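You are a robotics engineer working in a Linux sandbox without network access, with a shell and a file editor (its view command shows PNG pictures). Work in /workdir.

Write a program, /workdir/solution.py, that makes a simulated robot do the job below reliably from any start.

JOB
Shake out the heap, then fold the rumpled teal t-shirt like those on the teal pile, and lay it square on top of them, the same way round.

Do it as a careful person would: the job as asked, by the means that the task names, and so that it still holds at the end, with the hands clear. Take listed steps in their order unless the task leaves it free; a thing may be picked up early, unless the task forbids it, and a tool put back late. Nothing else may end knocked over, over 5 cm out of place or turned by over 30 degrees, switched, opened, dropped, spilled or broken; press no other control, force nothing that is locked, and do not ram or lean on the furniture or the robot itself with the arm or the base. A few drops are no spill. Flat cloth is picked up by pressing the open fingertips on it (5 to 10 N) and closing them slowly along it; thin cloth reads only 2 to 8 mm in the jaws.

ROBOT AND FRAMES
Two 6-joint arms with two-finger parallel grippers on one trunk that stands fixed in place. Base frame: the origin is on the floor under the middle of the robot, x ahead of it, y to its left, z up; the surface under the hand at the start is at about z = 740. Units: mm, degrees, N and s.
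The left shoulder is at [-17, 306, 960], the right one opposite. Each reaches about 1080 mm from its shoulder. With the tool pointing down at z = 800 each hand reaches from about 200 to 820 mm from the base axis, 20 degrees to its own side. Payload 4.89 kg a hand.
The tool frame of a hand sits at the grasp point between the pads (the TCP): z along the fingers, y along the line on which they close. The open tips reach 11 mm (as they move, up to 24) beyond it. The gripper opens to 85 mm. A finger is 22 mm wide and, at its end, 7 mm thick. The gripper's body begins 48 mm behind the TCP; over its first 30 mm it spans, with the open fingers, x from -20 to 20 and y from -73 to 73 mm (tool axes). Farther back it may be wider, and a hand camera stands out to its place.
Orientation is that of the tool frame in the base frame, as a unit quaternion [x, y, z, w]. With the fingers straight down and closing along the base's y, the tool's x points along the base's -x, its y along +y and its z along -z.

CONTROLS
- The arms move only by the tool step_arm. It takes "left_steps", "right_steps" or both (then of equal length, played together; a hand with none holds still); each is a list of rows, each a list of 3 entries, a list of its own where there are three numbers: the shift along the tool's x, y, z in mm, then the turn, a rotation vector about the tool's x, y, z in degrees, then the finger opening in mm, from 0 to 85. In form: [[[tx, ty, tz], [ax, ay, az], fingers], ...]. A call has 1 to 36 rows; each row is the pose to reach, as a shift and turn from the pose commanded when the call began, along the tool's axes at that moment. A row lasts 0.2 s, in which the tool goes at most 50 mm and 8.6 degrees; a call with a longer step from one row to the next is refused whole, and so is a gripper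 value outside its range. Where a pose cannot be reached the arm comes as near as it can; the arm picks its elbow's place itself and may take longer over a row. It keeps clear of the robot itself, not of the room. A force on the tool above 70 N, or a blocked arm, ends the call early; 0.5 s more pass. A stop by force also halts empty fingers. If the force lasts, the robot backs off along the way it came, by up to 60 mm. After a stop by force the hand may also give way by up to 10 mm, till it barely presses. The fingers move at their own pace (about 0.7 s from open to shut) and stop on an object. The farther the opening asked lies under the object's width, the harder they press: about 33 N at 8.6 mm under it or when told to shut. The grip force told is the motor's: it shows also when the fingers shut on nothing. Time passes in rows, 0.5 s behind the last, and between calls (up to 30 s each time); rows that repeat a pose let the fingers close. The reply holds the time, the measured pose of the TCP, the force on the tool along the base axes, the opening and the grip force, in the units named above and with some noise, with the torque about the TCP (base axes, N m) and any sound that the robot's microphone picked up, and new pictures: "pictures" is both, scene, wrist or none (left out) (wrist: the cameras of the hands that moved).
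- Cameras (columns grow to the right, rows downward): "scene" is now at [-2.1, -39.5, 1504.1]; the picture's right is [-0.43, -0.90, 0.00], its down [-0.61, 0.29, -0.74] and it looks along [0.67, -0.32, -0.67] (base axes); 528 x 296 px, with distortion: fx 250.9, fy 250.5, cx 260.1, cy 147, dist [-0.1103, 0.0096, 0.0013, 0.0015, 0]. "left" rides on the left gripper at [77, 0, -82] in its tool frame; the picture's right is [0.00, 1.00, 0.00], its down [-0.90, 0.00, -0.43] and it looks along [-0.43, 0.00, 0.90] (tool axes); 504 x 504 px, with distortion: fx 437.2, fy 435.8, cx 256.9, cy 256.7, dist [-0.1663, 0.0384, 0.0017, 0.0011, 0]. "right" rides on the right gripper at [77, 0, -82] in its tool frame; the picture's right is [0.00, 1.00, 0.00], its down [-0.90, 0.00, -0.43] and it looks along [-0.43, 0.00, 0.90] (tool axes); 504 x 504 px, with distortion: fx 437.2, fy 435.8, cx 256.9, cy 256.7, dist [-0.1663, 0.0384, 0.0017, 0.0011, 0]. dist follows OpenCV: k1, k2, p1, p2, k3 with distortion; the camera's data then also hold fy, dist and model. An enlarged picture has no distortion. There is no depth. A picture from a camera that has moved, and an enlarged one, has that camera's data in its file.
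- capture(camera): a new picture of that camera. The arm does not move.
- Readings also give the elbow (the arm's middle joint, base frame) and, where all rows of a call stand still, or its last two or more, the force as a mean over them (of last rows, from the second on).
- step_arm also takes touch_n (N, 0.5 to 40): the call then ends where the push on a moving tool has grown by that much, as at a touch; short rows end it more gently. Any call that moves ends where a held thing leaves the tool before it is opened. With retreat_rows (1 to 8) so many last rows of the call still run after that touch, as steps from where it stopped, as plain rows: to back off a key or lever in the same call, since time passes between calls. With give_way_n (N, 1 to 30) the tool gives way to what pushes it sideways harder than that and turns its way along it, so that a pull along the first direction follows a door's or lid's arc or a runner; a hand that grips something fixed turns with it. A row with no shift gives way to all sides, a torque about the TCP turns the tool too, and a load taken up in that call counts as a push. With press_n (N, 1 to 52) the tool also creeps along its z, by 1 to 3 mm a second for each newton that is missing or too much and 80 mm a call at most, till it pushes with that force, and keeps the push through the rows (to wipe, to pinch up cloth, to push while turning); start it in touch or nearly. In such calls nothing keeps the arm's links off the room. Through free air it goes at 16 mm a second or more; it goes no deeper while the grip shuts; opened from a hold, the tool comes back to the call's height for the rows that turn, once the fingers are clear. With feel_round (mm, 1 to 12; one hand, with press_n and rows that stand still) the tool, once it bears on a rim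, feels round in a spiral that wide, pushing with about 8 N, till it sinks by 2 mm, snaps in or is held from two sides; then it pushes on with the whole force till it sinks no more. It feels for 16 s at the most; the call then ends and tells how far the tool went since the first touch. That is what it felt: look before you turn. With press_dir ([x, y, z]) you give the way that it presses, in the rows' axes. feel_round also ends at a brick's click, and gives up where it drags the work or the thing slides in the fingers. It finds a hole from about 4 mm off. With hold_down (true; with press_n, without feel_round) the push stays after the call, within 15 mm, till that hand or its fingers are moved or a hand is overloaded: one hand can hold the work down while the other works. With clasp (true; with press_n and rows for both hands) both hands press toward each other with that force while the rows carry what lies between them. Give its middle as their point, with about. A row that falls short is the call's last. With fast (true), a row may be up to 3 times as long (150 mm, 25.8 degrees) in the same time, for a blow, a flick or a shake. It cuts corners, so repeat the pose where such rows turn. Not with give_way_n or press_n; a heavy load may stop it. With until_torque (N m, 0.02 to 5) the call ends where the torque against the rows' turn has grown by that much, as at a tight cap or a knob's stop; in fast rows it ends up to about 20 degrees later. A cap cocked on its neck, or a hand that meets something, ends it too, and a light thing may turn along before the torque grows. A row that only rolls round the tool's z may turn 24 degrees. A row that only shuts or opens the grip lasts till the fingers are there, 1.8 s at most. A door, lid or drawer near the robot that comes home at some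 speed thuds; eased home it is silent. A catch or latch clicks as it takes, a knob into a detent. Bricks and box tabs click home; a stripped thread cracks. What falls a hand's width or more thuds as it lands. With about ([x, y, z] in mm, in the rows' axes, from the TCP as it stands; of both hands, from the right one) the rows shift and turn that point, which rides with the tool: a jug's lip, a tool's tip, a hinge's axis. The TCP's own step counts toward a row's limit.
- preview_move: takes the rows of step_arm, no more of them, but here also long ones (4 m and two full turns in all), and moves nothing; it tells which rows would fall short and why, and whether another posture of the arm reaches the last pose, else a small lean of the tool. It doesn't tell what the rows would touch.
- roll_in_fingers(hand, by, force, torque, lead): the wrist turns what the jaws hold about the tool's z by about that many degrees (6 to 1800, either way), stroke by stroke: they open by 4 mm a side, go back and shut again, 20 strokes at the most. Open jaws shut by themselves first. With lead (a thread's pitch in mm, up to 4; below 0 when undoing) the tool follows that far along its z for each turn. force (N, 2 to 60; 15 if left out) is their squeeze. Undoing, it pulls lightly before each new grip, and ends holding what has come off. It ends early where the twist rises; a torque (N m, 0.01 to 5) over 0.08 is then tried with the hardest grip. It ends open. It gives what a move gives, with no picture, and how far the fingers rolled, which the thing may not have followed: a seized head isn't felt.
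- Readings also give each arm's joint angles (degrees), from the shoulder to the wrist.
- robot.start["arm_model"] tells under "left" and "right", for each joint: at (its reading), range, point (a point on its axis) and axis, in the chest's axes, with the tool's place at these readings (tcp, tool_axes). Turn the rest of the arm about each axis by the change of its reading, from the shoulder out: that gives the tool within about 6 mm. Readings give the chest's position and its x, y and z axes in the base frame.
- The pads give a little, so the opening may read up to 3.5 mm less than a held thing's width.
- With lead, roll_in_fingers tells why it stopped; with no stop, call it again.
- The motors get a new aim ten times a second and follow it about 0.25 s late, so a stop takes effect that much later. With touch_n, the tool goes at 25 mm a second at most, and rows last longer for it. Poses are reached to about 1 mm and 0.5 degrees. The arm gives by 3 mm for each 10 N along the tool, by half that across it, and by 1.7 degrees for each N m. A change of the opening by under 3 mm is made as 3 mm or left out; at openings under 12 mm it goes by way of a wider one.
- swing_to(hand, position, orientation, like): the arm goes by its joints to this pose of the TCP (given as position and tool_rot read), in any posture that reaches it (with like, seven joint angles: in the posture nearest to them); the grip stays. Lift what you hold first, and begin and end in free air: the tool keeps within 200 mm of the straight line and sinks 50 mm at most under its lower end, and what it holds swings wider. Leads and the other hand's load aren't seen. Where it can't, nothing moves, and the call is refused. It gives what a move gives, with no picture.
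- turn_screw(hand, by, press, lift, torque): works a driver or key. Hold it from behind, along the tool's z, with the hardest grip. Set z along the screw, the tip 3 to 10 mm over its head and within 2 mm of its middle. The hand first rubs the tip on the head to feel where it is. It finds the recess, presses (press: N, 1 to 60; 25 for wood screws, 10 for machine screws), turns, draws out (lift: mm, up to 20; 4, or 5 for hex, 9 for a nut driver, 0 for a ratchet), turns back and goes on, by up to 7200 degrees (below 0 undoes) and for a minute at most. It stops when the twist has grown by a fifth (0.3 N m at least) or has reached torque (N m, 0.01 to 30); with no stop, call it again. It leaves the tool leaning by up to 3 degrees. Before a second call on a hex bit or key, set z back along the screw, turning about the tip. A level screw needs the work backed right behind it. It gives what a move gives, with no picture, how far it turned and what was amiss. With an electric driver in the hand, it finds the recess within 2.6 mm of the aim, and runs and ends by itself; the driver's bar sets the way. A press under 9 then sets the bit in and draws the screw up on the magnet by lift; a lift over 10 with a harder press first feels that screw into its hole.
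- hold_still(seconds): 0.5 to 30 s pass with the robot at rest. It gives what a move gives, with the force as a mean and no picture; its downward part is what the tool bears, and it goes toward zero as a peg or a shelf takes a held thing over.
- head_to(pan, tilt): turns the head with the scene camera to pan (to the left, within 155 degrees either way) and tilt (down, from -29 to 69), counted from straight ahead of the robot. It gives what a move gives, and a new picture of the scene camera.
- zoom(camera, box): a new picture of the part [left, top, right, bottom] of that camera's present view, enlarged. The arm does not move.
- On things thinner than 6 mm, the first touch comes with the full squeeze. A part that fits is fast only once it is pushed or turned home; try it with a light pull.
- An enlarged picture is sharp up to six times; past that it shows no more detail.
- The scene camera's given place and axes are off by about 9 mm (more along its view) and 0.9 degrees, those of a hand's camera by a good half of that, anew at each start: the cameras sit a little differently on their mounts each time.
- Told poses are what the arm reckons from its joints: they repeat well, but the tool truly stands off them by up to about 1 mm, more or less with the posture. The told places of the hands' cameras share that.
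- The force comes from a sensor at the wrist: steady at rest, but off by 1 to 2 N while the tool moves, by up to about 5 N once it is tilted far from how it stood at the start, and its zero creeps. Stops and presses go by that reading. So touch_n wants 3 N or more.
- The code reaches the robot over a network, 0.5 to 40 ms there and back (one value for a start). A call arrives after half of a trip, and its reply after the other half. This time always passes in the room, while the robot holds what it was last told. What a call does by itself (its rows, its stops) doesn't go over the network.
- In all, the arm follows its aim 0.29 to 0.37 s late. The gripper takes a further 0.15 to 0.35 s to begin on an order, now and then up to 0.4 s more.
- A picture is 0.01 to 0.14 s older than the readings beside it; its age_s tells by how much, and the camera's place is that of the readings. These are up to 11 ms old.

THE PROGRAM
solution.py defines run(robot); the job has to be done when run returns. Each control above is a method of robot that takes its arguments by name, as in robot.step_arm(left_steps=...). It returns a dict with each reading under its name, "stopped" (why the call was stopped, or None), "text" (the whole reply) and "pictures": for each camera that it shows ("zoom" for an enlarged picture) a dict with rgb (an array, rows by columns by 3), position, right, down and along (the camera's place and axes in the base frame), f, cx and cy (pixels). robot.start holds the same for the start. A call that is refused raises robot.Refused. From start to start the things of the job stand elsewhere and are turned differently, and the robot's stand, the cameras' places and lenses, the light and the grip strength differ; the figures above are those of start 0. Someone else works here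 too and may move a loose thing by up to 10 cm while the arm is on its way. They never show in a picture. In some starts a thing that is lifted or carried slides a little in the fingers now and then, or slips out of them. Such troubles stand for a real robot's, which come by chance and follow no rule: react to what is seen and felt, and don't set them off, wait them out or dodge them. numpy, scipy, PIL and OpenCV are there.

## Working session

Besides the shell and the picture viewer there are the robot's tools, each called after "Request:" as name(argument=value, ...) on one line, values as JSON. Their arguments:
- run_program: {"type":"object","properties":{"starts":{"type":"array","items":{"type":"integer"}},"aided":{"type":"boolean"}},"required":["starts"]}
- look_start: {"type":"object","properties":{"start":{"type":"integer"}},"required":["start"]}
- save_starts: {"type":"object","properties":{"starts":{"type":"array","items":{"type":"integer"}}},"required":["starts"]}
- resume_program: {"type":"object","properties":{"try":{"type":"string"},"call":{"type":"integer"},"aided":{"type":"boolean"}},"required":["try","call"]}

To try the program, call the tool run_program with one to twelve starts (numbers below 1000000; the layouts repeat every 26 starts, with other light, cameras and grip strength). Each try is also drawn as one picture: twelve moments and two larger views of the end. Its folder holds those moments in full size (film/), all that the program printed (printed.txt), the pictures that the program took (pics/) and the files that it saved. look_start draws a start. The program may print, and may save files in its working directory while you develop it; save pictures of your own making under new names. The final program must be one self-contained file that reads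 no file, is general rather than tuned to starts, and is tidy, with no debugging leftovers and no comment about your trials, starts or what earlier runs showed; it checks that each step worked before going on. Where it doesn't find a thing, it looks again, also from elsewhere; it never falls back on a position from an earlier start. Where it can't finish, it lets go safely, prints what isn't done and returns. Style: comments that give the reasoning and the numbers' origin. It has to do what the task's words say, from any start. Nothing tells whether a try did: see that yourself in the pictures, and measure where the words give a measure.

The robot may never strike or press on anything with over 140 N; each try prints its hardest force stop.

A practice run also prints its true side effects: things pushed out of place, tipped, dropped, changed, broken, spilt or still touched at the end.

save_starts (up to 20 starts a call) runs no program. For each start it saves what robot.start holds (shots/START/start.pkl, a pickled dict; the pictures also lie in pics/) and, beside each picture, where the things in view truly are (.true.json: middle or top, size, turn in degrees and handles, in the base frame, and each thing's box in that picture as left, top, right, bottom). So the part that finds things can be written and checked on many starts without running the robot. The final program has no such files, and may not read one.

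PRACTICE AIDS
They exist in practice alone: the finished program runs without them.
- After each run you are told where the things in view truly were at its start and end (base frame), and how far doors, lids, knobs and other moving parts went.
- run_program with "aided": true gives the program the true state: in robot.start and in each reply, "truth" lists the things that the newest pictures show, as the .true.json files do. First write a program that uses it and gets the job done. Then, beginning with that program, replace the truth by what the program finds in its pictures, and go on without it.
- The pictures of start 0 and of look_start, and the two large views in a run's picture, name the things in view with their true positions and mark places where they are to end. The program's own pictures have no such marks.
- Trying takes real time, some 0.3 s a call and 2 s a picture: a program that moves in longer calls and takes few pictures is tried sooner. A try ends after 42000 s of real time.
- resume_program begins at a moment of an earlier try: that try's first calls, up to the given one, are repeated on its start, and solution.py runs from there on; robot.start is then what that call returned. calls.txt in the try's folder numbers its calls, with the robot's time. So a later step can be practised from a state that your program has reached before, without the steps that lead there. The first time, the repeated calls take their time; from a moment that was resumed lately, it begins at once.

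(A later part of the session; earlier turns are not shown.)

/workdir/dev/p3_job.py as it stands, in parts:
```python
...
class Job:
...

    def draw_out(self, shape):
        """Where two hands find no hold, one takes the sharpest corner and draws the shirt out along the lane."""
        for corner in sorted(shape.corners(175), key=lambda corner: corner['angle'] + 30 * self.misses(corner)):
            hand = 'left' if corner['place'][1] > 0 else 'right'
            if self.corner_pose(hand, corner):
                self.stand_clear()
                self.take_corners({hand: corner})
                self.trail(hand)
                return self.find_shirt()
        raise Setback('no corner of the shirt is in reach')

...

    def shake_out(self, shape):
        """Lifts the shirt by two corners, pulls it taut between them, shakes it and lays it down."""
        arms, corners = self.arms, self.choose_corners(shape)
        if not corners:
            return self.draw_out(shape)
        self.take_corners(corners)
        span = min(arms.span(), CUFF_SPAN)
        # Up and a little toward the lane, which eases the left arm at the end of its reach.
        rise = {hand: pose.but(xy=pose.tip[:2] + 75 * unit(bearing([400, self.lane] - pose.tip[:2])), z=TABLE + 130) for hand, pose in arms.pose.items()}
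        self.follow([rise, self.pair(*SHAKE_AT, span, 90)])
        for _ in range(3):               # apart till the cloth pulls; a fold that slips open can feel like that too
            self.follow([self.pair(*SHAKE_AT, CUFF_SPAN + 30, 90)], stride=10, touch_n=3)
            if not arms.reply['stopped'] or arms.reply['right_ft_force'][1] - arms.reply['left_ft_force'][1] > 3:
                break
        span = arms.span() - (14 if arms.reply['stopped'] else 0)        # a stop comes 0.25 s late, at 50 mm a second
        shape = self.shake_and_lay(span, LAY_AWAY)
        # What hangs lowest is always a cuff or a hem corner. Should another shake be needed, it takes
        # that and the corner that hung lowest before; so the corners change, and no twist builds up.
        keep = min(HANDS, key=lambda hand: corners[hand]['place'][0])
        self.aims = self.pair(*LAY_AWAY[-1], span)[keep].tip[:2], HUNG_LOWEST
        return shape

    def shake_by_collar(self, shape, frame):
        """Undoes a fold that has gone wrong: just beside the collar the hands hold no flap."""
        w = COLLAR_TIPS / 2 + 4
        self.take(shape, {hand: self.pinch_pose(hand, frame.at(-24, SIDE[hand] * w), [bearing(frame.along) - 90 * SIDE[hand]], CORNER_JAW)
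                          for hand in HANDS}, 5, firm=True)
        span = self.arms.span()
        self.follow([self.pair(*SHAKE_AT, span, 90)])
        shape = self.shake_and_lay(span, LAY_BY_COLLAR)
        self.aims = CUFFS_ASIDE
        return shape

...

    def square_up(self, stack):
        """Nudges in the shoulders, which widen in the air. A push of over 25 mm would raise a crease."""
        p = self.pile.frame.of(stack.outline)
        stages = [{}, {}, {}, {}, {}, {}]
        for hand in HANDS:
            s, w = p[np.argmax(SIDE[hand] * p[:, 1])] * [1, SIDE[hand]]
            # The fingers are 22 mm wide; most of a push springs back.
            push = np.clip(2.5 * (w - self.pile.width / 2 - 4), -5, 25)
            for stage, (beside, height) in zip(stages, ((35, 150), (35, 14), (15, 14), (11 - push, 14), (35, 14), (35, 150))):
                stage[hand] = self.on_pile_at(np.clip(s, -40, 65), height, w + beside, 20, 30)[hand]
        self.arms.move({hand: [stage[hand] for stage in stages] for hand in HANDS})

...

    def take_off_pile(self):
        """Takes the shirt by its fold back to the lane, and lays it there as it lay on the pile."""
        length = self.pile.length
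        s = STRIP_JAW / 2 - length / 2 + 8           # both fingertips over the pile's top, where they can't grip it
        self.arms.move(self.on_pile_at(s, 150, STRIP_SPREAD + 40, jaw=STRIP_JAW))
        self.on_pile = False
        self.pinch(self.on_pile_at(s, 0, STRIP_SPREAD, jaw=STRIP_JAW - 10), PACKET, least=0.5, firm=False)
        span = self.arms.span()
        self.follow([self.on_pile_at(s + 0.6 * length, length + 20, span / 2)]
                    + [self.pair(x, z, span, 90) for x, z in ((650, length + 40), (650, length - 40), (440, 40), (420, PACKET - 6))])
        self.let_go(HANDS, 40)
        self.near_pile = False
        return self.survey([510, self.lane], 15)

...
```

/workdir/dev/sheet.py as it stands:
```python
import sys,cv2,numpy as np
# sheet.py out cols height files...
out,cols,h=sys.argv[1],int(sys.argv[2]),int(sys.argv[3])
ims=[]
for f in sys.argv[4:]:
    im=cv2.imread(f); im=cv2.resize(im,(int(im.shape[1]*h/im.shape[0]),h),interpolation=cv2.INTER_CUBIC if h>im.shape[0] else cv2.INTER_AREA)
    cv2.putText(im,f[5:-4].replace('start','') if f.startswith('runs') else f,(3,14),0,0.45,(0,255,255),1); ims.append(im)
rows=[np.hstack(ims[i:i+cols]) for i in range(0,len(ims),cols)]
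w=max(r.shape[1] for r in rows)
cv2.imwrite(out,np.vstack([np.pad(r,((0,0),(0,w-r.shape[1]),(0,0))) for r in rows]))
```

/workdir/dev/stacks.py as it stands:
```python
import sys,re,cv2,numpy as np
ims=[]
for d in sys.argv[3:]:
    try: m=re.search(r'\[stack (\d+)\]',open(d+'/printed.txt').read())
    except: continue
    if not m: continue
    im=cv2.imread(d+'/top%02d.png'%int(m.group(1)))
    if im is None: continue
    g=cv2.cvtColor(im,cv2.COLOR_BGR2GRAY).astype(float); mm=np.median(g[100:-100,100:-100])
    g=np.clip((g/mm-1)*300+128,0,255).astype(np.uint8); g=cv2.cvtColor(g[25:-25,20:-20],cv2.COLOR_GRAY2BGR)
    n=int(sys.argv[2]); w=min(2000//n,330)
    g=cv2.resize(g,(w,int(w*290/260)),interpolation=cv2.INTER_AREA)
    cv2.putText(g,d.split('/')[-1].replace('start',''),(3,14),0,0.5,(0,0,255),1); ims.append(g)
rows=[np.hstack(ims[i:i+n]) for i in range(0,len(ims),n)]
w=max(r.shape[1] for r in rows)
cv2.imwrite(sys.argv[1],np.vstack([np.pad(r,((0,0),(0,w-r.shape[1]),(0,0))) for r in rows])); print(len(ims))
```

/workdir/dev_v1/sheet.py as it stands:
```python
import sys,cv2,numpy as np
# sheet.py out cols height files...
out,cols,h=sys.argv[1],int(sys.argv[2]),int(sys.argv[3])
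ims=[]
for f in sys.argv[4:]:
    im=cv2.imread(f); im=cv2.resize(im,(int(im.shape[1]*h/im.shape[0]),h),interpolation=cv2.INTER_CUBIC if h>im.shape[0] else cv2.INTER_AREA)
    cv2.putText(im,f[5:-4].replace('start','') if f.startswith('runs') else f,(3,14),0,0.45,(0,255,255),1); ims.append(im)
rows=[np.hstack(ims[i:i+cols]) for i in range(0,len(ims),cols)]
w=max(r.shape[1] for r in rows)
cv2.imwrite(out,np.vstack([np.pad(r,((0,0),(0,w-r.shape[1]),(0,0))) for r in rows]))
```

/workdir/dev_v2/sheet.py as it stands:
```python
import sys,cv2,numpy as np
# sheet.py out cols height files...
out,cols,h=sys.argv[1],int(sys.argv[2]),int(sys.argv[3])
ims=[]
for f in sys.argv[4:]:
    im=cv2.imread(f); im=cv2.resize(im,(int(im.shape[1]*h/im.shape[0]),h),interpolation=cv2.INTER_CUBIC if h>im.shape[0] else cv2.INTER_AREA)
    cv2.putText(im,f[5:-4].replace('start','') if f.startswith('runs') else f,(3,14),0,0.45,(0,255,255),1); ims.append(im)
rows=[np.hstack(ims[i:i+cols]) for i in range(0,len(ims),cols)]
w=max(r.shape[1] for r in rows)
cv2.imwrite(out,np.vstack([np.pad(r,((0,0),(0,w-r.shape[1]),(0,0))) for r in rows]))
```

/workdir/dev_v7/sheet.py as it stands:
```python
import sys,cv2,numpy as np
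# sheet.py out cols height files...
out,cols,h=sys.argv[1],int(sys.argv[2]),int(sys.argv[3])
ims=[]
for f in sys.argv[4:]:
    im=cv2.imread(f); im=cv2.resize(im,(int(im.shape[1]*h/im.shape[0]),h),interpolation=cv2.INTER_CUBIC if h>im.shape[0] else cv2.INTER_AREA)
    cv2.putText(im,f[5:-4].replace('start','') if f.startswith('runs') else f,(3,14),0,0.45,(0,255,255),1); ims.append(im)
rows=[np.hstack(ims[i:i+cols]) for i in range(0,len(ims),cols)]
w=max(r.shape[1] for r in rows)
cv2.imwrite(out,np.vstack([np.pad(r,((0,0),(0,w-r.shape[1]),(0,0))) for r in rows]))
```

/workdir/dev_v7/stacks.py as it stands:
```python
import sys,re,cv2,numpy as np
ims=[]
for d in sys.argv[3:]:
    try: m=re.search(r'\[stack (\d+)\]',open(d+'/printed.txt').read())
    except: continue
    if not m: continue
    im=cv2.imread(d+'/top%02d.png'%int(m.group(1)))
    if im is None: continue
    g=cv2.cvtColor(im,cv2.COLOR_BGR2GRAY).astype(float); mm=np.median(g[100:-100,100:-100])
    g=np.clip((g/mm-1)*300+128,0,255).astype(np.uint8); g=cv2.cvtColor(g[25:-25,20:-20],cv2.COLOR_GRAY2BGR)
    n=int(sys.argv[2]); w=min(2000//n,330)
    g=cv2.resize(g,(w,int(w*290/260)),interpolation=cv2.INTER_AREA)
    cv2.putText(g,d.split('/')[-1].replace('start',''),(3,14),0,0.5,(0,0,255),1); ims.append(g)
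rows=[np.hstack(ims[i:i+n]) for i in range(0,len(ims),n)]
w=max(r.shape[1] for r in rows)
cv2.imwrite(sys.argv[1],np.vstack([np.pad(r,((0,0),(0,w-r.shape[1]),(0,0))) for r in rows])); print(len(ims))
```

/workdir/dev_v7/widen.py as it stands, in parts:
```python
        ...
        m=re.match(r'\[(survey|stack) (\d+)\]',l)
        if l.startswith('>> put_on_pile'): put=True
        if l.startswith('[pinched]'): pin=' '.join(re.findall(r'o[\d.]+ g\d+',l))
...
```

Request:
run_program(starts=[156,160,163,164,165,166,168,173,175,179,180,181], aided=true)

```text
start 156: the program ran to its end; ended at 520 s after 169 calls; force stops 0; side effects: none; picture: runs/023_start156/film.png
truly, at the start (base frame, mm): teal t-shirt middle [752.0, -382.0, 772.0], its own corners (two of the hem, then the upper outer ends) [[673.0, -377.0, 741.0], [746.0, -378.0, 741.0], [789.0, -486.0, 741.0], [707.0, -299.0, 741.0]], the middle of its top edge [833.0, -415.0, 745.0], 20% lying open; folded teal t-shirt middle [401.0, -273.0, 777.0], turned -85.0 degrees; folded teal t-shirt middle [403.0, -279.0, 756.0], turned -88.0 degrees; shirt board middle [401.0, -278.0, 743.0], turned -87.0 degrees
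truly, at the end (base frame, mm): teal t-shirt middle [388.0, -277.0, 801.0], its own corners (two of the hem, then the upper outer ends) [[479.0, -230.0, 800.0], [484.0, -335.0, 794.0], [420.0, -245.0, 801.0], [431.0, -285.0, 795.0]], the middle of its top edge [499.0, -268.0, 790.0], 28% lying open; folded teal t-shirt middle [401.0, -273.0, 777.0], turned -85.0 degrees; folded teal t-shirt middle [403.0, -279.0, 756.0], turned -88.0 degrees; shirt board middle [400.0, -278.0, 743.0], turned -87.0 degrees

start 160: the program ran to its end; ended at 410 s after 145 calls; force stops 0; side effects: none; picture: runs/023_start160/film.png
truly, at the start (base frame, mm): teal t-shirt middle [746.0, -452.0, 772.0], its own corners (two of the hem, then the upper outer ends) [[672.0, -424.0, 741.0], [742.0, -446.0, 741.0], [752.0, -562.0, 741.0], [727.0, -359.0, 741.0]], the middle of its top edge [814.0, -506.0, 745.0], 21% lying open; folded teal t-shirt middle [397.0, -330.0, 777.0], turned -90.0 degrees; folded teal t-shirt middle [396.0, -340.0, 756.0], turned -93.0 degrees; shirt board middle [396.0, -335.0, 743.0], turned -92.0 degrees
truly, at the end (base frame, mm): teal t-shirt middle [387.0, -327.0, 802.0], its own corners (two of the hem, then the upper outer ends) [[483.0, -304.0, 798.0], [492.0, -372.0, 793.0], [407.0, -277.0, 806.0], [405.0, -353.0, 809.0]], the middle of its top edge [496.0, -314.0, 791.0], 27% lying open; folded teal t-shirt middle [397.0, -330.0, 777.0], turned -90.0 degrees; folded teal t-shirt middle [396.0, -340.0, 756.0], turned -93.0 degrees; shirt board middle [396.0, -335.0, 743.0], turned -92.0 degrees

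start 163: the program ran to its end; ended at 358 s after 126 calls; force stops 0; side effects: none; picture: runs/023_start163/film.png
truly, at the start (base frame, mm): teal t-shirt middle [651.0, -469.0, 772.0], its own corners (two of the hem, then the upper outer ends) [[572.0, -476.0, 741.0], [644.0, -465.0, 741.0], [703.0, -566.0, 741.0], [593.0, -394.0, 741.0]], the middle of its top edge [735.0, -489.0, 745.0], 21% lying open; folded teal t-shirt middle [372.0, -327.0, 777.0], turned -96.0 degrees; folded teal t-shirt middle [369.0, -341.0, 756.0], turned -99.0 degrees; shirt board middle [370.0, -332.0, 743.0], turned -97.0 degrees
truly, at the end (base frame, mm): teal t-shirt middle [354.0, -329.0, 802.0], its own corners (two of the hem, then the upper outer ends) [[437.0, -246.0, 807.0], [418.0, -425.0, 801.0], [392.0, -294.0, 804.0], [386.0, -303.0, 805.0]], the middle of its top edge [462.0, -348.0, 789.0], 27% lying open; folded teal t-shirt middle [372.0, -327.0, 777.0], turned -96.0 degrees; folded teal t-shirt middle [369.0, -341.0, 756.0], turned -99.0 degrees; shirt board middle [370.0, -332.0, 743.0], turned -97.0 degrees

start 164: the program ran to its end; ended at 562 s after 184 calls; force stops 0; side effects: camp tee is still touched; picture: runs/023_start164/film.png
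truly, at the start (base frame, mm): teal t-shirt middle [732.0, -417.0, 772.0], its own corners (two of the hem, then the upper outer ends) [[653.0, -407.0, 741.0], [726.0, -413.0, 741.0], [762.0, -523.0, 741.0], [692.0, -332.0, 741.0]], the middle of its top edge [810.0, -455.0, 745.0], 21% lying open; folded teal t-shirt middle [403.0, -367.0, 777.0], turned -104.0 degrees; folded teal t-shirt middle [399.0, -377.0, 756.0], turned -107.0 degrees; shirt board middle [401.0, -372.0, 743.0], turned -105.0 degrees
truly, at the end (base frame, mm): teal t-shirt middle [516.0, 106.0, 744.0], its own corners (two of the hem, then the upper outer ends) [[290.0, -49.0, 742.0], [308.0, 239.0, 740.0], [624.0, 290.0, 740.0], [639.0, -75.0, 748.0]], the middle of its top edge [711.0, 104.0, 742.0], 92% lying open

start 165: the program ran to its end; ended at 567 s after 186 calls; force stops 0; side effects: none; picture: runs/023_start165/film.png
truly, at the start (base frame, mm): teal t-shirt middle [751.0, -403.0, 772.0], its own corners (two of the hem, then the upper outer ends) [[674.0, -386.0, 741.0], [746.0, -398.0, 741.0], [772.0, -511.0, 741.0], [719.0, -314.0, 741.0]], the middle of its top edge [826.0, -448.0, 745.0], 21% lying open; folded teal t-shirt middle [413.0, -303.0, 777.0], turned -98.0 degrees; folded teal t-shirt middle [410.0, -317.0, 756.0], turned -100.0 degrees; shirt board middle [411.0, -308.0, 743.0], turned -99.0 degrees
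truly, at the end (base frame, mm): teal t-shirt middle [404.0, -312.0, 804.0], its own corners (two of the hem, then the upper outer ends) [[521.0, -266.0, 789.0], [480.0, -361.0, 794.0], [472.0, -339.0, 803.0], [411.0, -355.0, 815.0]], the middle of its top edge [509.0, -316.0, 801.0], 27% lying open; folded teal t-shirt middle [412.0, -303.0, 777.0], turned -98.0 degrees; folded teal t-shirt middle [410.0, -317.0, 756.0], turned -100.0 degrees; shirt board middle [411.0, -308.0, 743.0], turned -99.0 degrees

start 166: the program ran to its end; ended at 494 s after 173 calls; force stops 0; side effects: none; picture: runs/023_start166/film.png
truly, at the start (base frame, mm): teal t-shirt middle [761.0, -390.0, 772.0], its own corners (two of the hem, then the upper outer ends) [[682.0, -396.0, 741.0], [754.0, -386.0, 741.0], [813.0, -487.0, 741.0], [704.0, -314.0, 741.0]], the middle of its top edge [845.0, -411.0, 745.0], 21% lying open; folded teal t-shirt middle [431.0, -284.0, 777.0], turned -84.0 degrees; folded teal t-shirt middle [433.0, -289.0, 756.0], turned -87.0 degrees; shirt board middle [430.0, -289.0, 743.0], turned -86.0 degrees
truly, at the end (base frame, mm): teal t-shirt middle [419.0, -286.0, 802.0], its own corners (two of the hem, then the upper outer ends) [[520.0, -256.0, 797.0], [518.0, -311.0, 802.0], [450.0, -233.0, 801.0], [441.0, -284.0, 812.0]], the middle of its top edge [532.0, -284.0, 799.0], 26% lying open; folded teal t-shirt middle [431.0, -284.0, 777.0], turned -84.0 degrees; folded teal t-shirt middle [433.0, -289.0, 756.0], turned -87.0 degrees; shirt board middle [430.0, -289.0, 743.0], turned -86.0 degrees

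start 168: the program ran to its end; ended at 563 s after 189 calls; force stops 0; side effects: none; picture: runs/023_start168/film.png
truly, at the start (base frame, mm): teal t-shirt middle [734.0, -442.0, 772.0], its own corners (two of the hem, then the upper outer ends) [[658.0, -466.0, 741.0], [726.0, -441.0, 741.0], [805.0, -526.0, 741.0], [662.0, -381.0, 741.0]], the middle of its top edge [821.0, -445.0, 745.0], 21% lying open; folded teal t-shirt middle [405.0, -360.0, 777.0], turned -112.0 degrees; folded teal t-shirt middle [399.0, -364.0, 756.0], turned -114.0 degrees; shirt board middle [402.0, -365.0, 743.0], turned -113.0 degrees
truly, at the end (base frame, mm): teal t-shirt middle [726.0, 127.0, 747.0], its own corners (two of the hem, then the upper outer ends) [[578.0, 54.0, 763.0], [820.0, -111.0, 742.0], [576.0, 35.0, 741.0], [778.0, 282.0, 750.0]], the middle of its top edge [673.0, 271.0, 742.0], 50% lying open

start 173: the program ran to its end; ended at 431 s after 146 calls; force stops 0; side effects: none; picture: runs/023_start173/film.png
truly, at the start (base frame, mm): teal t-shirt middle [651.0, -451.0, 772.0], its own corners (two of the hem, then the upper outer ends) [[572.0, -446.0, 741.0], [645.0, -447.0, 741.0], [689.0, -555.0, 741.0], [605.0, -368.0, 741.0]], the middle of its top edge [732.0, -484.0, 745.0], 21% lying open; folded teal t-shirt middle [387.0, -320.0, 777.0], turned -104.0 degrees; folded teal t-shirt middle [383.0, -330.0, 756.0], turned -106.0 degrees; shirt board middle [384.0, -325.0, 743.0], turned -105.0 degrees
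truly, at the end (base frame, mm): teal t-shirt middle [374.0, -311.0, 801.0], its own corners (two of the hem, then the upper outer ends) [[489.0, -273.0, 789.0], [462.0, -363.0, 798.0], [408.0, -267.0, 801.0], [391.0, -366.0, 805.0]], the middle of its top edge [485.0, -329.0, 791.0], 27% lying open; folded teal t-shirt middle [387.0, -320.0, 777.0], turned -104.0 degrees; folded teal t-shirt middle [383.0, -330.0, 756.0], turned -106.0 degrees; shirt board middle [384.0, -325.0, 743.0], turned -105.0 degrees

start 175: the program ran to its end; ended at 565 s after 200 calls; force stops 0; side effects: none; picture: runs/023_start175/film.png
truly, at the start (base frame, mm): teal t-shirt middle [683.0, -470.0, 772.0], its own corners (two of the hem, then the upper outer ends) [[608.0, -495.0, 741.0], [676.0, -469.0, 741.0], [757.0, -553.0, 741.0], [610.0, -410.0, 741.0]], the middle of its top edge [770.0, -471.0, 745.0], 21% lying open; folded teal t-shirt middle [413.0, -359.0, 777.0], turned -95.0 degrees; folded teal t-shirt middle [411.0, -373.0, 756.0], turned -98.0 degrees; shirt board middle [411.0, -364.0, 743.0], turned -97.0 degrees
truly, at the end (base frame, mm): teal t-shirt middle [401.0, -352.0, 802.0], its own corners (two of the hem, then the upper outer ends) [[509.0, -261.0, 792.0], [484.0, -376.0, 803.0], [456.0, -334.0, 796.0], [437.0, -383.0, 805.0]], the middle of its top edge [513.0, -360.0, 789.0], 28% lying open; folded teal t-shirt middle [413.0, -360.0, 777.0], turned -95.0 degrees; folded teal t-shirt middle [411.0, -373.0, 756.0], turned -98.0 degrees; shirt board middle [411.0, -364.0, 743.0], turned -97.0 degrees

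start 179: the program ran to its end; ended at 563 s after 192 calls; force stops 0; side effects: none; picture: runs/023_start179/film.png
truly, at the start (base frame, mm): teal t-shirt middle [725.0, -441.0, 772.0], its own corners (two of the hem, then the upper outer ends) [[649.0, -464.0, 741.0], [717.0, -439.0, 741.0], [796.0, -525.0, 741.0], [653.0, -380.0, 741.0]], the middle of its top edge [812.0, -444.0, 745.0], 21% lying open; folded teal t-shirt middle [429.0, -313.0, 777.0], turned -94.0 degrees; folded teal t-shirt middle [427.0, -325.0, 756.0], turned -97.0 degrees; shirt board middle [427.0, -318.0, 743.0], turned -95.0 degrees
truly, at the end (base frame, mm): teal t-shirt middle [516.0, 78.0, 747.0], its own corners (two of the hem, then the upper outer ends) [[287.0, 143.0, 742.0], [298.0, -28.0, 742.0], [621.0, -54.0, 747.0], [592.0, 80.0, 741.0]], the middle of its top edge [715.0, 102.0, 742.0], 71% lying open; folded teal t-shirt middle [429.0, -313.0, 777.0], turned -94.0 degrees

start 180: the program ran to its end; ended at 509 s after 180 calls; force stops 0; side effects: none; picture: runs/023_start180/film.png
truly, at the start (base frame, mm): teal t-shirt middle [688.0, -358.0, 772.0], its own corners (two of the hem, then the upper outer ends) [[610.0, -372.0, 741.0], [681.0, -355.0, 741.0], [749.0, -449.0, 741.0], [624.0, -288.0, 741.0]], the middle of its top edge [774.0, -370.0, 745.0], 20% lying open; folded teal t-shirt middle [419.0, -280.0, 777.0], turned -102.0 degrees; folded teal t-shirt middle [415.0, -292.0, 756.0], turned -104.0 degrees; shirt board middle [416.0, -285.0, 743.0], turned -103.0 degrees
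truly, at the end (base frame, mm): teal t-shirt middle [408.0, -280.0, 803.0], its own corners (two of the hem, then the upper outer ends) [[521.0, -270.0, 791.0], [503.0, -324.0, 799.0], [448.0, -241.0, 804.0], [454.0, -293.0, 802.0]], the middle of its top edge [515.0, -299.0, 794.0], 25% lying open; folded teal t-shirt middle [419.0, -280.0, 777.0], turned -102.0 degrees; folded teal t-shirt middle [415.0, -292.0, 756.0], turned -104.0 degrees; shirt board middle [416.0, -285.0, 743.0], turned -103.0 degrees

start 181: the program ran to its end; ended at 416 s after 137 calls; force stops 0; side effects: none; picture: runs/023_start181/film.png
truly, at the start (base frame, mm): teal t-shirt middle [670.0, -465.0, 772.0], its own corners (two of the hem, then the upper outer ends) [[591.0, -455.0, 741.0], [664.0, -461.0, 741.0], [700.0, -571.0, 741.0], [630.0, -380.0, 741.0]], the middle of its top edge [748.0, -503.0, 745.0], 20% lying open; folded teal t-shirt middle [393.0, -358.0, 777.0], turned -73.0 degrees; folded teal t-shirt middle [395.0, -361.0, 756.0], turned -76.0 degrees; shirt board middle [393.0, -363.0, 743.0], turned -75.0 degrees
truly, at the end (base frame, mm): teal t-shirt middle [383.0, -364.0, 800.0], its own corners (two of the hem, then the upper outer ends) [[461.0, -294.0, 797.0], [500.0, -384.0, 795.0], [397.0, -316.0, 801.0], [444.0, -402.0, 797.0]], the middle of its top edge [491.0, -334.0, 790.0], 27% lying open; folded teal t-shirt middle [393.0, -358.0, 777.0], turned -73.0 degrees; folded teal t-shirt middle [395.0, -361.0, 756.0], turned -76.0 degrees; shirt board middle [393.0, -363.0, 743.0], turned -75.0 degrees
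```

```bash
cd /workdir && python3 dev/widen.py runs/023_*; for d in runs/023_*; do echo "== $d: $(grep -E '^>> (shake_out|draw_out|shake_by_collar|lay_out|fold_side|put_on_pile|take_off_pile|square_up)|^Setback|^inspect|^RESULT' $d/printed.txt | sed -E 's/^>> //; s/ t [0-9.]+//; s/shake_out/S/; s/lay_out/L/; s/fold_side -?1/F/; s/put_on_pile/P/; s/take_off_pile/OFF/; s/shake_by_collar/C/; s/draw_out/D/; s/square_up/sq/; s/inspect None/ok/' | tr '\n' ' ')"; done; python3 dev/stacks.py view/a.png 6 runs/023_*
```

```text
023 156 yaw   5 strip [198. 179. 179. 180.] sh L/R from collar  85  96 ->  85 101 collar   4->  6 edges L  91 R  94 far 186 near 179 o7.2 g21 o7.2 g25
023 156 yaw   5 strip [200. 185. 178. 174.] sh L/R from collar  87  91 ->  98 103 collar   2-> -6 edges L  92 R 109 far 201 near 179 o7.2 g31 o6.8 g28
023 160 yaw   0 strip [183. 180. 178. 171.] sh L/R from collar  84  95 ->  74 110 collar   7-> 17 edges L  91 R  93 far 184 near 174 o7.1 g17 o3.6 g27
023 160 yaw   0 strip [180. 179. 173. 174.] sh L/R from collar  87  91 ->  82 105 collar   1-> 15 edges L  97 R  90 far 187 near 176 o7.7 g18 o6.8 g24
023 163 yaw  -6 strip [192. 181. 178. 179.] sh L/R from collar  88  93 ->  94  90 collar   0-> -8 edges L  85 R  98 far 184 near 176 o6.8 g29 o7.2 g26
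023 163 yaw  -6 strip [183. 175. 179. 181.] sh L/R from collar  92  90 -> 106  90 collar  -0->-11 edges L  95 R 101 far 196 near 174 o6.5 g16 o6.5 g27
023 164 yaw -14 strip [181. 177. 174. 176.] sh L/R from collar  86  92 -> 104  89 collar   1->-19 edges L  84 R 108 far 193 near 172 o5.9 g38 o6.4 g32
023 165 yaw  -8 strip [180. 176. 184. 184.] sh L/R from collar  94  93 ->  88 102 collar  -0-> -2 edges L  86 R 104 far 190 near 172 o7.2 g16 o8.5 g18
023 165 yaw  -8 strip [210. 188. 177. 167.] sh L/R from collar  94  83 ->  96  89 collar  -5-> -2 edges L  94 R  91 far 185 near 182 o6.5 g14 o6.8 g11
023 166 yaw   6 strip [186. 177. 181. 179.] sh L/R from collar  90  92 -> 107 102 collar  -0->-17 edges L  90 R 119 far 209 near 175 o7.3 g16 o7.3 g16
023 166 yaw   6 strip [183. 169. 162. 161.] sh L/R from collar  78  88 ->  94  84 collar   3->-11 edges L  83 R  95 far 178 near 168 o6.8 g11 o8.4 g13
023 168 yaw -22 strip [180. 167. 168. 170.] sh L/R from collar  79  92 ->  91  95 collar   7->  3 edges L  93 R  92 far 186 near 161 o6.4 g21 o6.7 g31
023 173 yaw -14 strip [195. 183. 180. 185.] sh L/R from collar  91  94 -> 107  92 collar  -2-> -8 edges L  99 R 100 far 199 near 175 o6.6 g21 o7.7 g23
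023 173 yaw -14 strip [185. 172. 167. 169.] sh L/R from collar  83  89 ->  93 102 collar   2-> 14 edges L 107 R  88 far 195 near 168 o7.3 g20 o7.7 g18
023 175 yaw  -5 strip [178. 173. 174. 169.] sh L/R from collar  89  86 ->  86  99 collar  -2->  9 edges L  94 R  90 far 185 near 168 o5.1 g35 o4.8 g35
023 175 yaw  -5 strip [181. 174. 174. 181.] sh L/R from collar  87  96 -> 101  95 collar   3->  8 edges L 109 R  88 far 197 near 178 o5.4 g21 o6.5 g26
023 179 yaw  -4 strip [176. 166. 171. 166.] sh L/R from collar  90  84 -> 102  92 collar  -6-> -6 edges L  96 R  98 far 194 near 164 o4.5 g36 o6.5 g21
023 180 yaw -12 strip [180. 174. 176. 177.] sh L/R from collar  90  88 ->  94  96 collar  -3-> -1 edges L  92 R  97 far 190 near 175 o7.5 g19 o7.2 g16
023 180 yaw -12 strip [185. 164. 158. 159.] sh L/R from collar  72  88 ->  84  90 collar   9->  1 edges L  85 R  89 far 174 near 168 o6.4 g14 o7.5 g19
023 181 yaw  17 strip [191. 191. 192. 185.] sh L/R from collar  98  95 ->  96 101 collar  -2->  1 edges L  96 R 100 far 197 near 182 o7.0 g30 o5.9 g24
023 181 yaw  17 strip [192. 172. 170. 169.] sh L/R from collar  87  85 -> 107  94 collar  -2-> -8 edges L  99 R 102 far 201 near 166 o6.3 g24 o6.3 g32
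== runs/023_start156: S L F F P ok OFF C S S L L L C S L F F P ok RESULT None 
== runs/023_start160: S L F F P ok OFF Setback: the right hand holds no cloth. S S S L F F P ok RESULT None 
== runs/023_start163: S L F F P ok OFF S S S L F F P ok RESULT None 
== runs/023_start164: S L F F P ok OFF C S L S S S L L S L S S S L L S 
== runs/023_start165: S L F F P ok OFF C S Setback: the left hand holds no cloth. S S S S L F F F F P ok RESULT None 
== runs/023_start166: S L F F P sq ok OFF S S L Setback: the shirt lies out of reach. L Setback: the shirt lies out of reach. L Setback: the shirt lies out of reach. S S L L L F F P ok RESULT None 
== runs/023_start168: S L F F P ok OFF S S S S L S S S S L L S Setback: an arm fell short. Setback while letting go: an arm fell short. Setback while letting go: an arm fell short. Setback while letting go: stopped in row 4 (left hand): the arm was blocked (arm near the other arm); the commanded pose is now the measured one. S L S S 
== runs/023_start173: S L F F P ok OFF S S L C S L F F P sq ok RESULT None 
== runs/023_start175: S L F F P ok OFF C S Setback: stopped in row 12 (right hand): the held thing left the tool; the commanded pose is now the measured one. S S S S D S S S L F F P sq ok RESULT None 
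== runs/023_start179: S L F F P ok OFF S S Setback: an arm fell short. Setback while letting go: stopped in row 7 (left hand): the arm was blocked (arm near the other arm); the commanded pose is now the measured one. Setback while letting go: an arm fell short. S S S L L S L S S S Setback: the heap has moved. S D S L F 
== runs/023_start180: S L F F P ok OFF C S S S S D S D S L F F P ok RESULT None 
== runs/023_start181: S L F F P ok OFF S L S S L F F P ok RESULT None 
12
```

View /workdir/view/a.png

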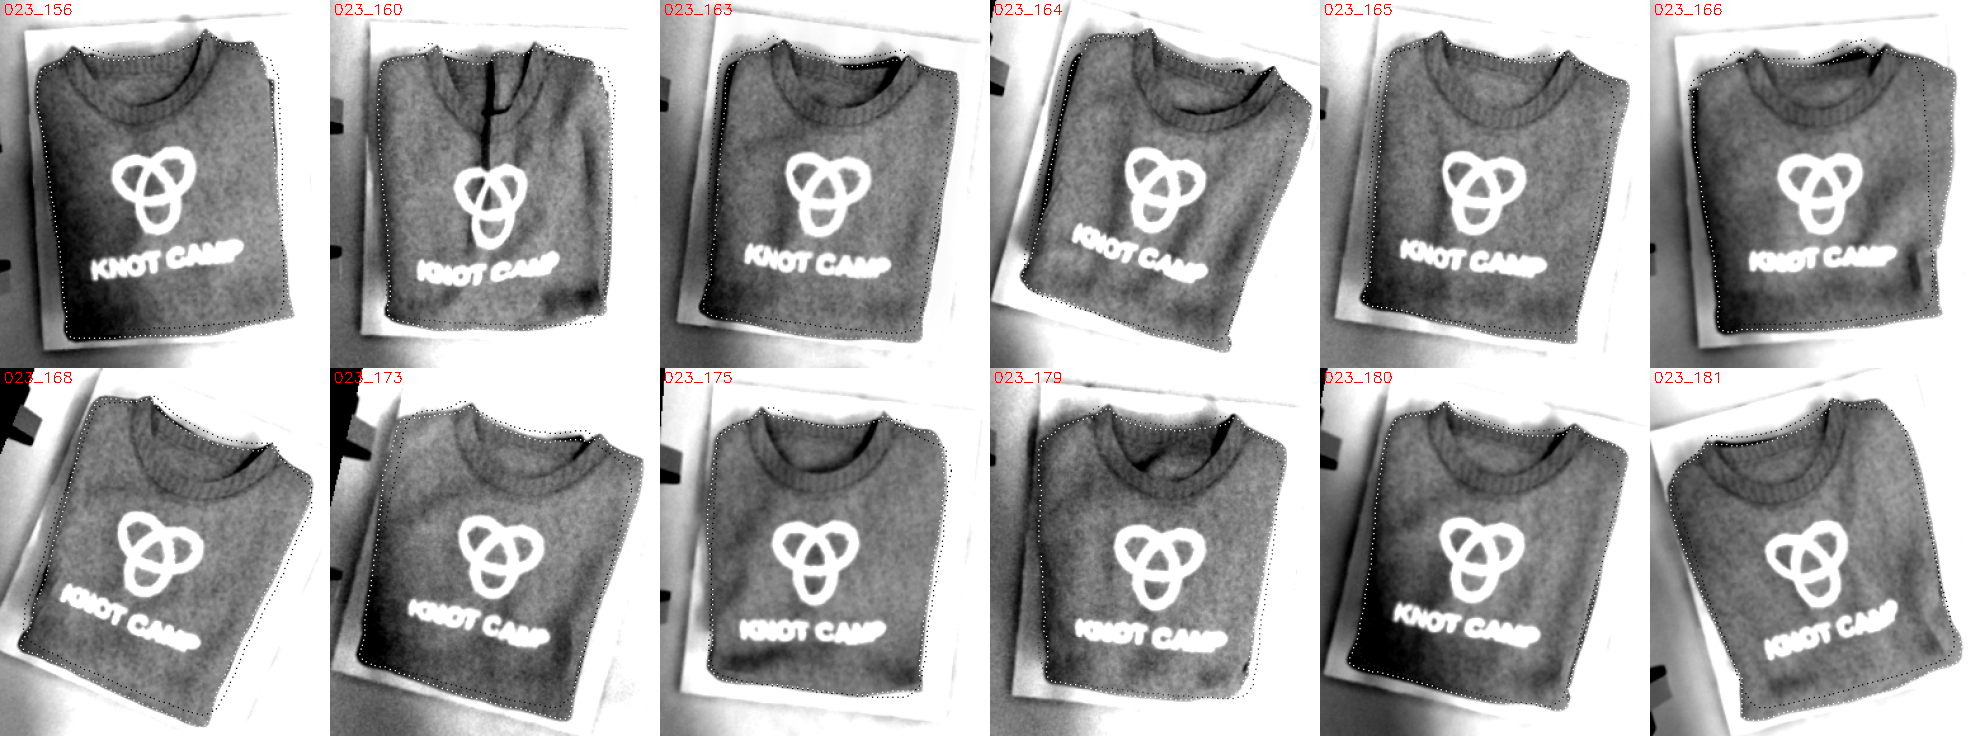

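```bash
cd /workdir && for k in 168 179; do echo == $k; grep -v '^ *$' runs/023_start$k/printed.txt | sed '/solution.py/,$d' | grep -vE '^    truth|shift|piles|^pile' | grep -B6 -A10 -m1 'Setback: an arm fell' | cut -c1-170; done; tail -5 runs/023_start168/calls.txt | cut -c1-300; python3 dev/sheet.py view/b.png 5 380 $(for k in 156 160 163 165 166 173 175 180 181; do ls runs/023_start$k/top*.png | tail -1; done); python3 dev/judge.py runs/023_* | cut -c1-125
```

```text
== 168
[pinched] real 4657 t 412 L z766.4 F6.9 o3.2 g42 R z766.7 F6.6 o3.2 g42
[survey 18] real 4792 t 429 L z1113.3 F0.2 o24.0 g0 R z1113.5 F-0.5 o24.3 g0
    spread False 434.8 [287.6 110.5] -0.5 L [149. 156. 158. 183. 184. 167.] R [158. 157. 157. 174. 203. 182.] hem True
>> lay_out t 429.3
>> shake_out t 429.3
[pinched] real 5062 t 456 L z767.8 F6.2 o2.9 g42 R z767.1 F2.2 o1.9 g22
Setback: an arm fell short.
>> put_down t 457.0 True
Setback while letting go: an arm fell short.
>> put_down t 459.1 True
Setback while letting go: an arm fell short.
>> put_down t 460.6 False
Setback while letting go: stopped in row 4 (left hand): the arm was blocked (arm near the other arm); the commanded pose is now the measured one.
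>> find_shirt t 462.5
[survey 19] real 5122 t 470 L z1113.8 F0.6 o24.3 g0 R z1114.3 F0.1 o24.3 g0
    spread False 415.5 [286.9 114.9] 0.5 L [110. 134. 128. 143. 111.  81.] R [155. 158. 163. 184. 210. 179.] hem False
>> shake_out t 470.5
== 179
[pinched] real 2563 t 200 L z771.1 F2.7 o3.5 g36 R z769.2 F6.6 o4.0 g36
>> shake_and_lay t 204.7
[survey 10] real 2776 t 215 L z1114.8 F0.1 o24.0 g0 R z1114.9 F0.0 o23.5 g0
    spread False 172.3 [673.3 103.3] 34.2 L [48. 34.  0.  0.  0.  0.] R [189. 133.   0.   0.   0.   0.] hem False
>> shake_out t 215.0
[pinched] real 2957 t 230 L z766.9 F2.3 o6.5 g17 R z766.6 F6.7 o2.0 g36
Setback: an arm fell short.
>> put_down t 231.0 True
Setback while letting go: stopped in row 7 (left hand): the arm was blocked (arm near the other arm); the commanded pose is now the measured one.
>> put_down t 233.5 True
Setback while letting go: an arm fell short.
>> put_down t 235.2 False
>> find_shirt t 241.2
[survey 11] real 3077 t 247 L z1113.9 F0.4 o24.8 g0 R z1114.1 F-0.4 o24.0 g0
    spread False 184.2 [639.6  93. ] 16.1 L [78. 78.  0.  0.  0.  0.] R [ 36. 161.   0.   0.   0.   0.] hem False
>> shake_out t 246.7
[pinched] real 3237 t 261 L z766.2 F7.3 o2.5 g36 R z768.0 F2.3 o2.0 g29
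185 551.4 s step_arm
186 554.3 s step_arm
187 556.6 s step_arm
188 560.5 s step_arm
189 562.6 s step_arm
156 FL [89. 90.] FR [ 99. -89.] NL [-103.   86.] NR [-114.  -85.] w 179/172 neck [98. -4.] top 825 | strip [200. 194. 185. 17
160 FL [89. 98.] FR [101. -77.] NL [-107.   89.] NR [-102.  -82.] w 175/171 neck [99. 16.] top 824 | strip [180. 178. 179. 17
163 FL [86. 77.] FR [ 89. -98.] NL [-110.   73.] NR [-108.  -89.] w 176/162 neck [ 92. -11.] top 826 | strip [183. 181. 175. 
164 not on pile
165 FL [94. 81.] FR [114. -59.] NL [-101.   81.] NR [-95. -98.] w 139/179 neck [98.  1.] top 835 | strip [210. 202. 188. 181.
166 FL [99. 78.] FR [ 89. -96.] NL [-98.  89.] NR [-114.  -82.] w 174/170 neck [100. -11.] top 823 | strip [183. 172. 169. 16
168 not on pile
173 FL [ 67. 116.] FR [100. -73.] NL [-112.   77.] NR [-105.  -89.] w 189/166 neck [97. 15.] top 825 | strip [185. 179. 172. 
175 FL [ 83. 115.] FR [ 85. -90.] NL [-103.   85.] NR [-105.  -89.] w 205/175 neck [100.   8.] top 826 | strip [181. 181. 174
179 not on pile
180 FL [97. 79.] FR [ 93. -88.] NL [-105.   79.] NR [-104.  -90.] w 166/168 neck [98.  1.] top 827 | strip [185. 177. 164. 15
181 FL [ 73. 105.] FR [  83. -102.] NL [-106.   73.] NR [-105.  -86.] w 207/159 neck [101.  -6.] top 820 | strip [192. 181. 1
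```

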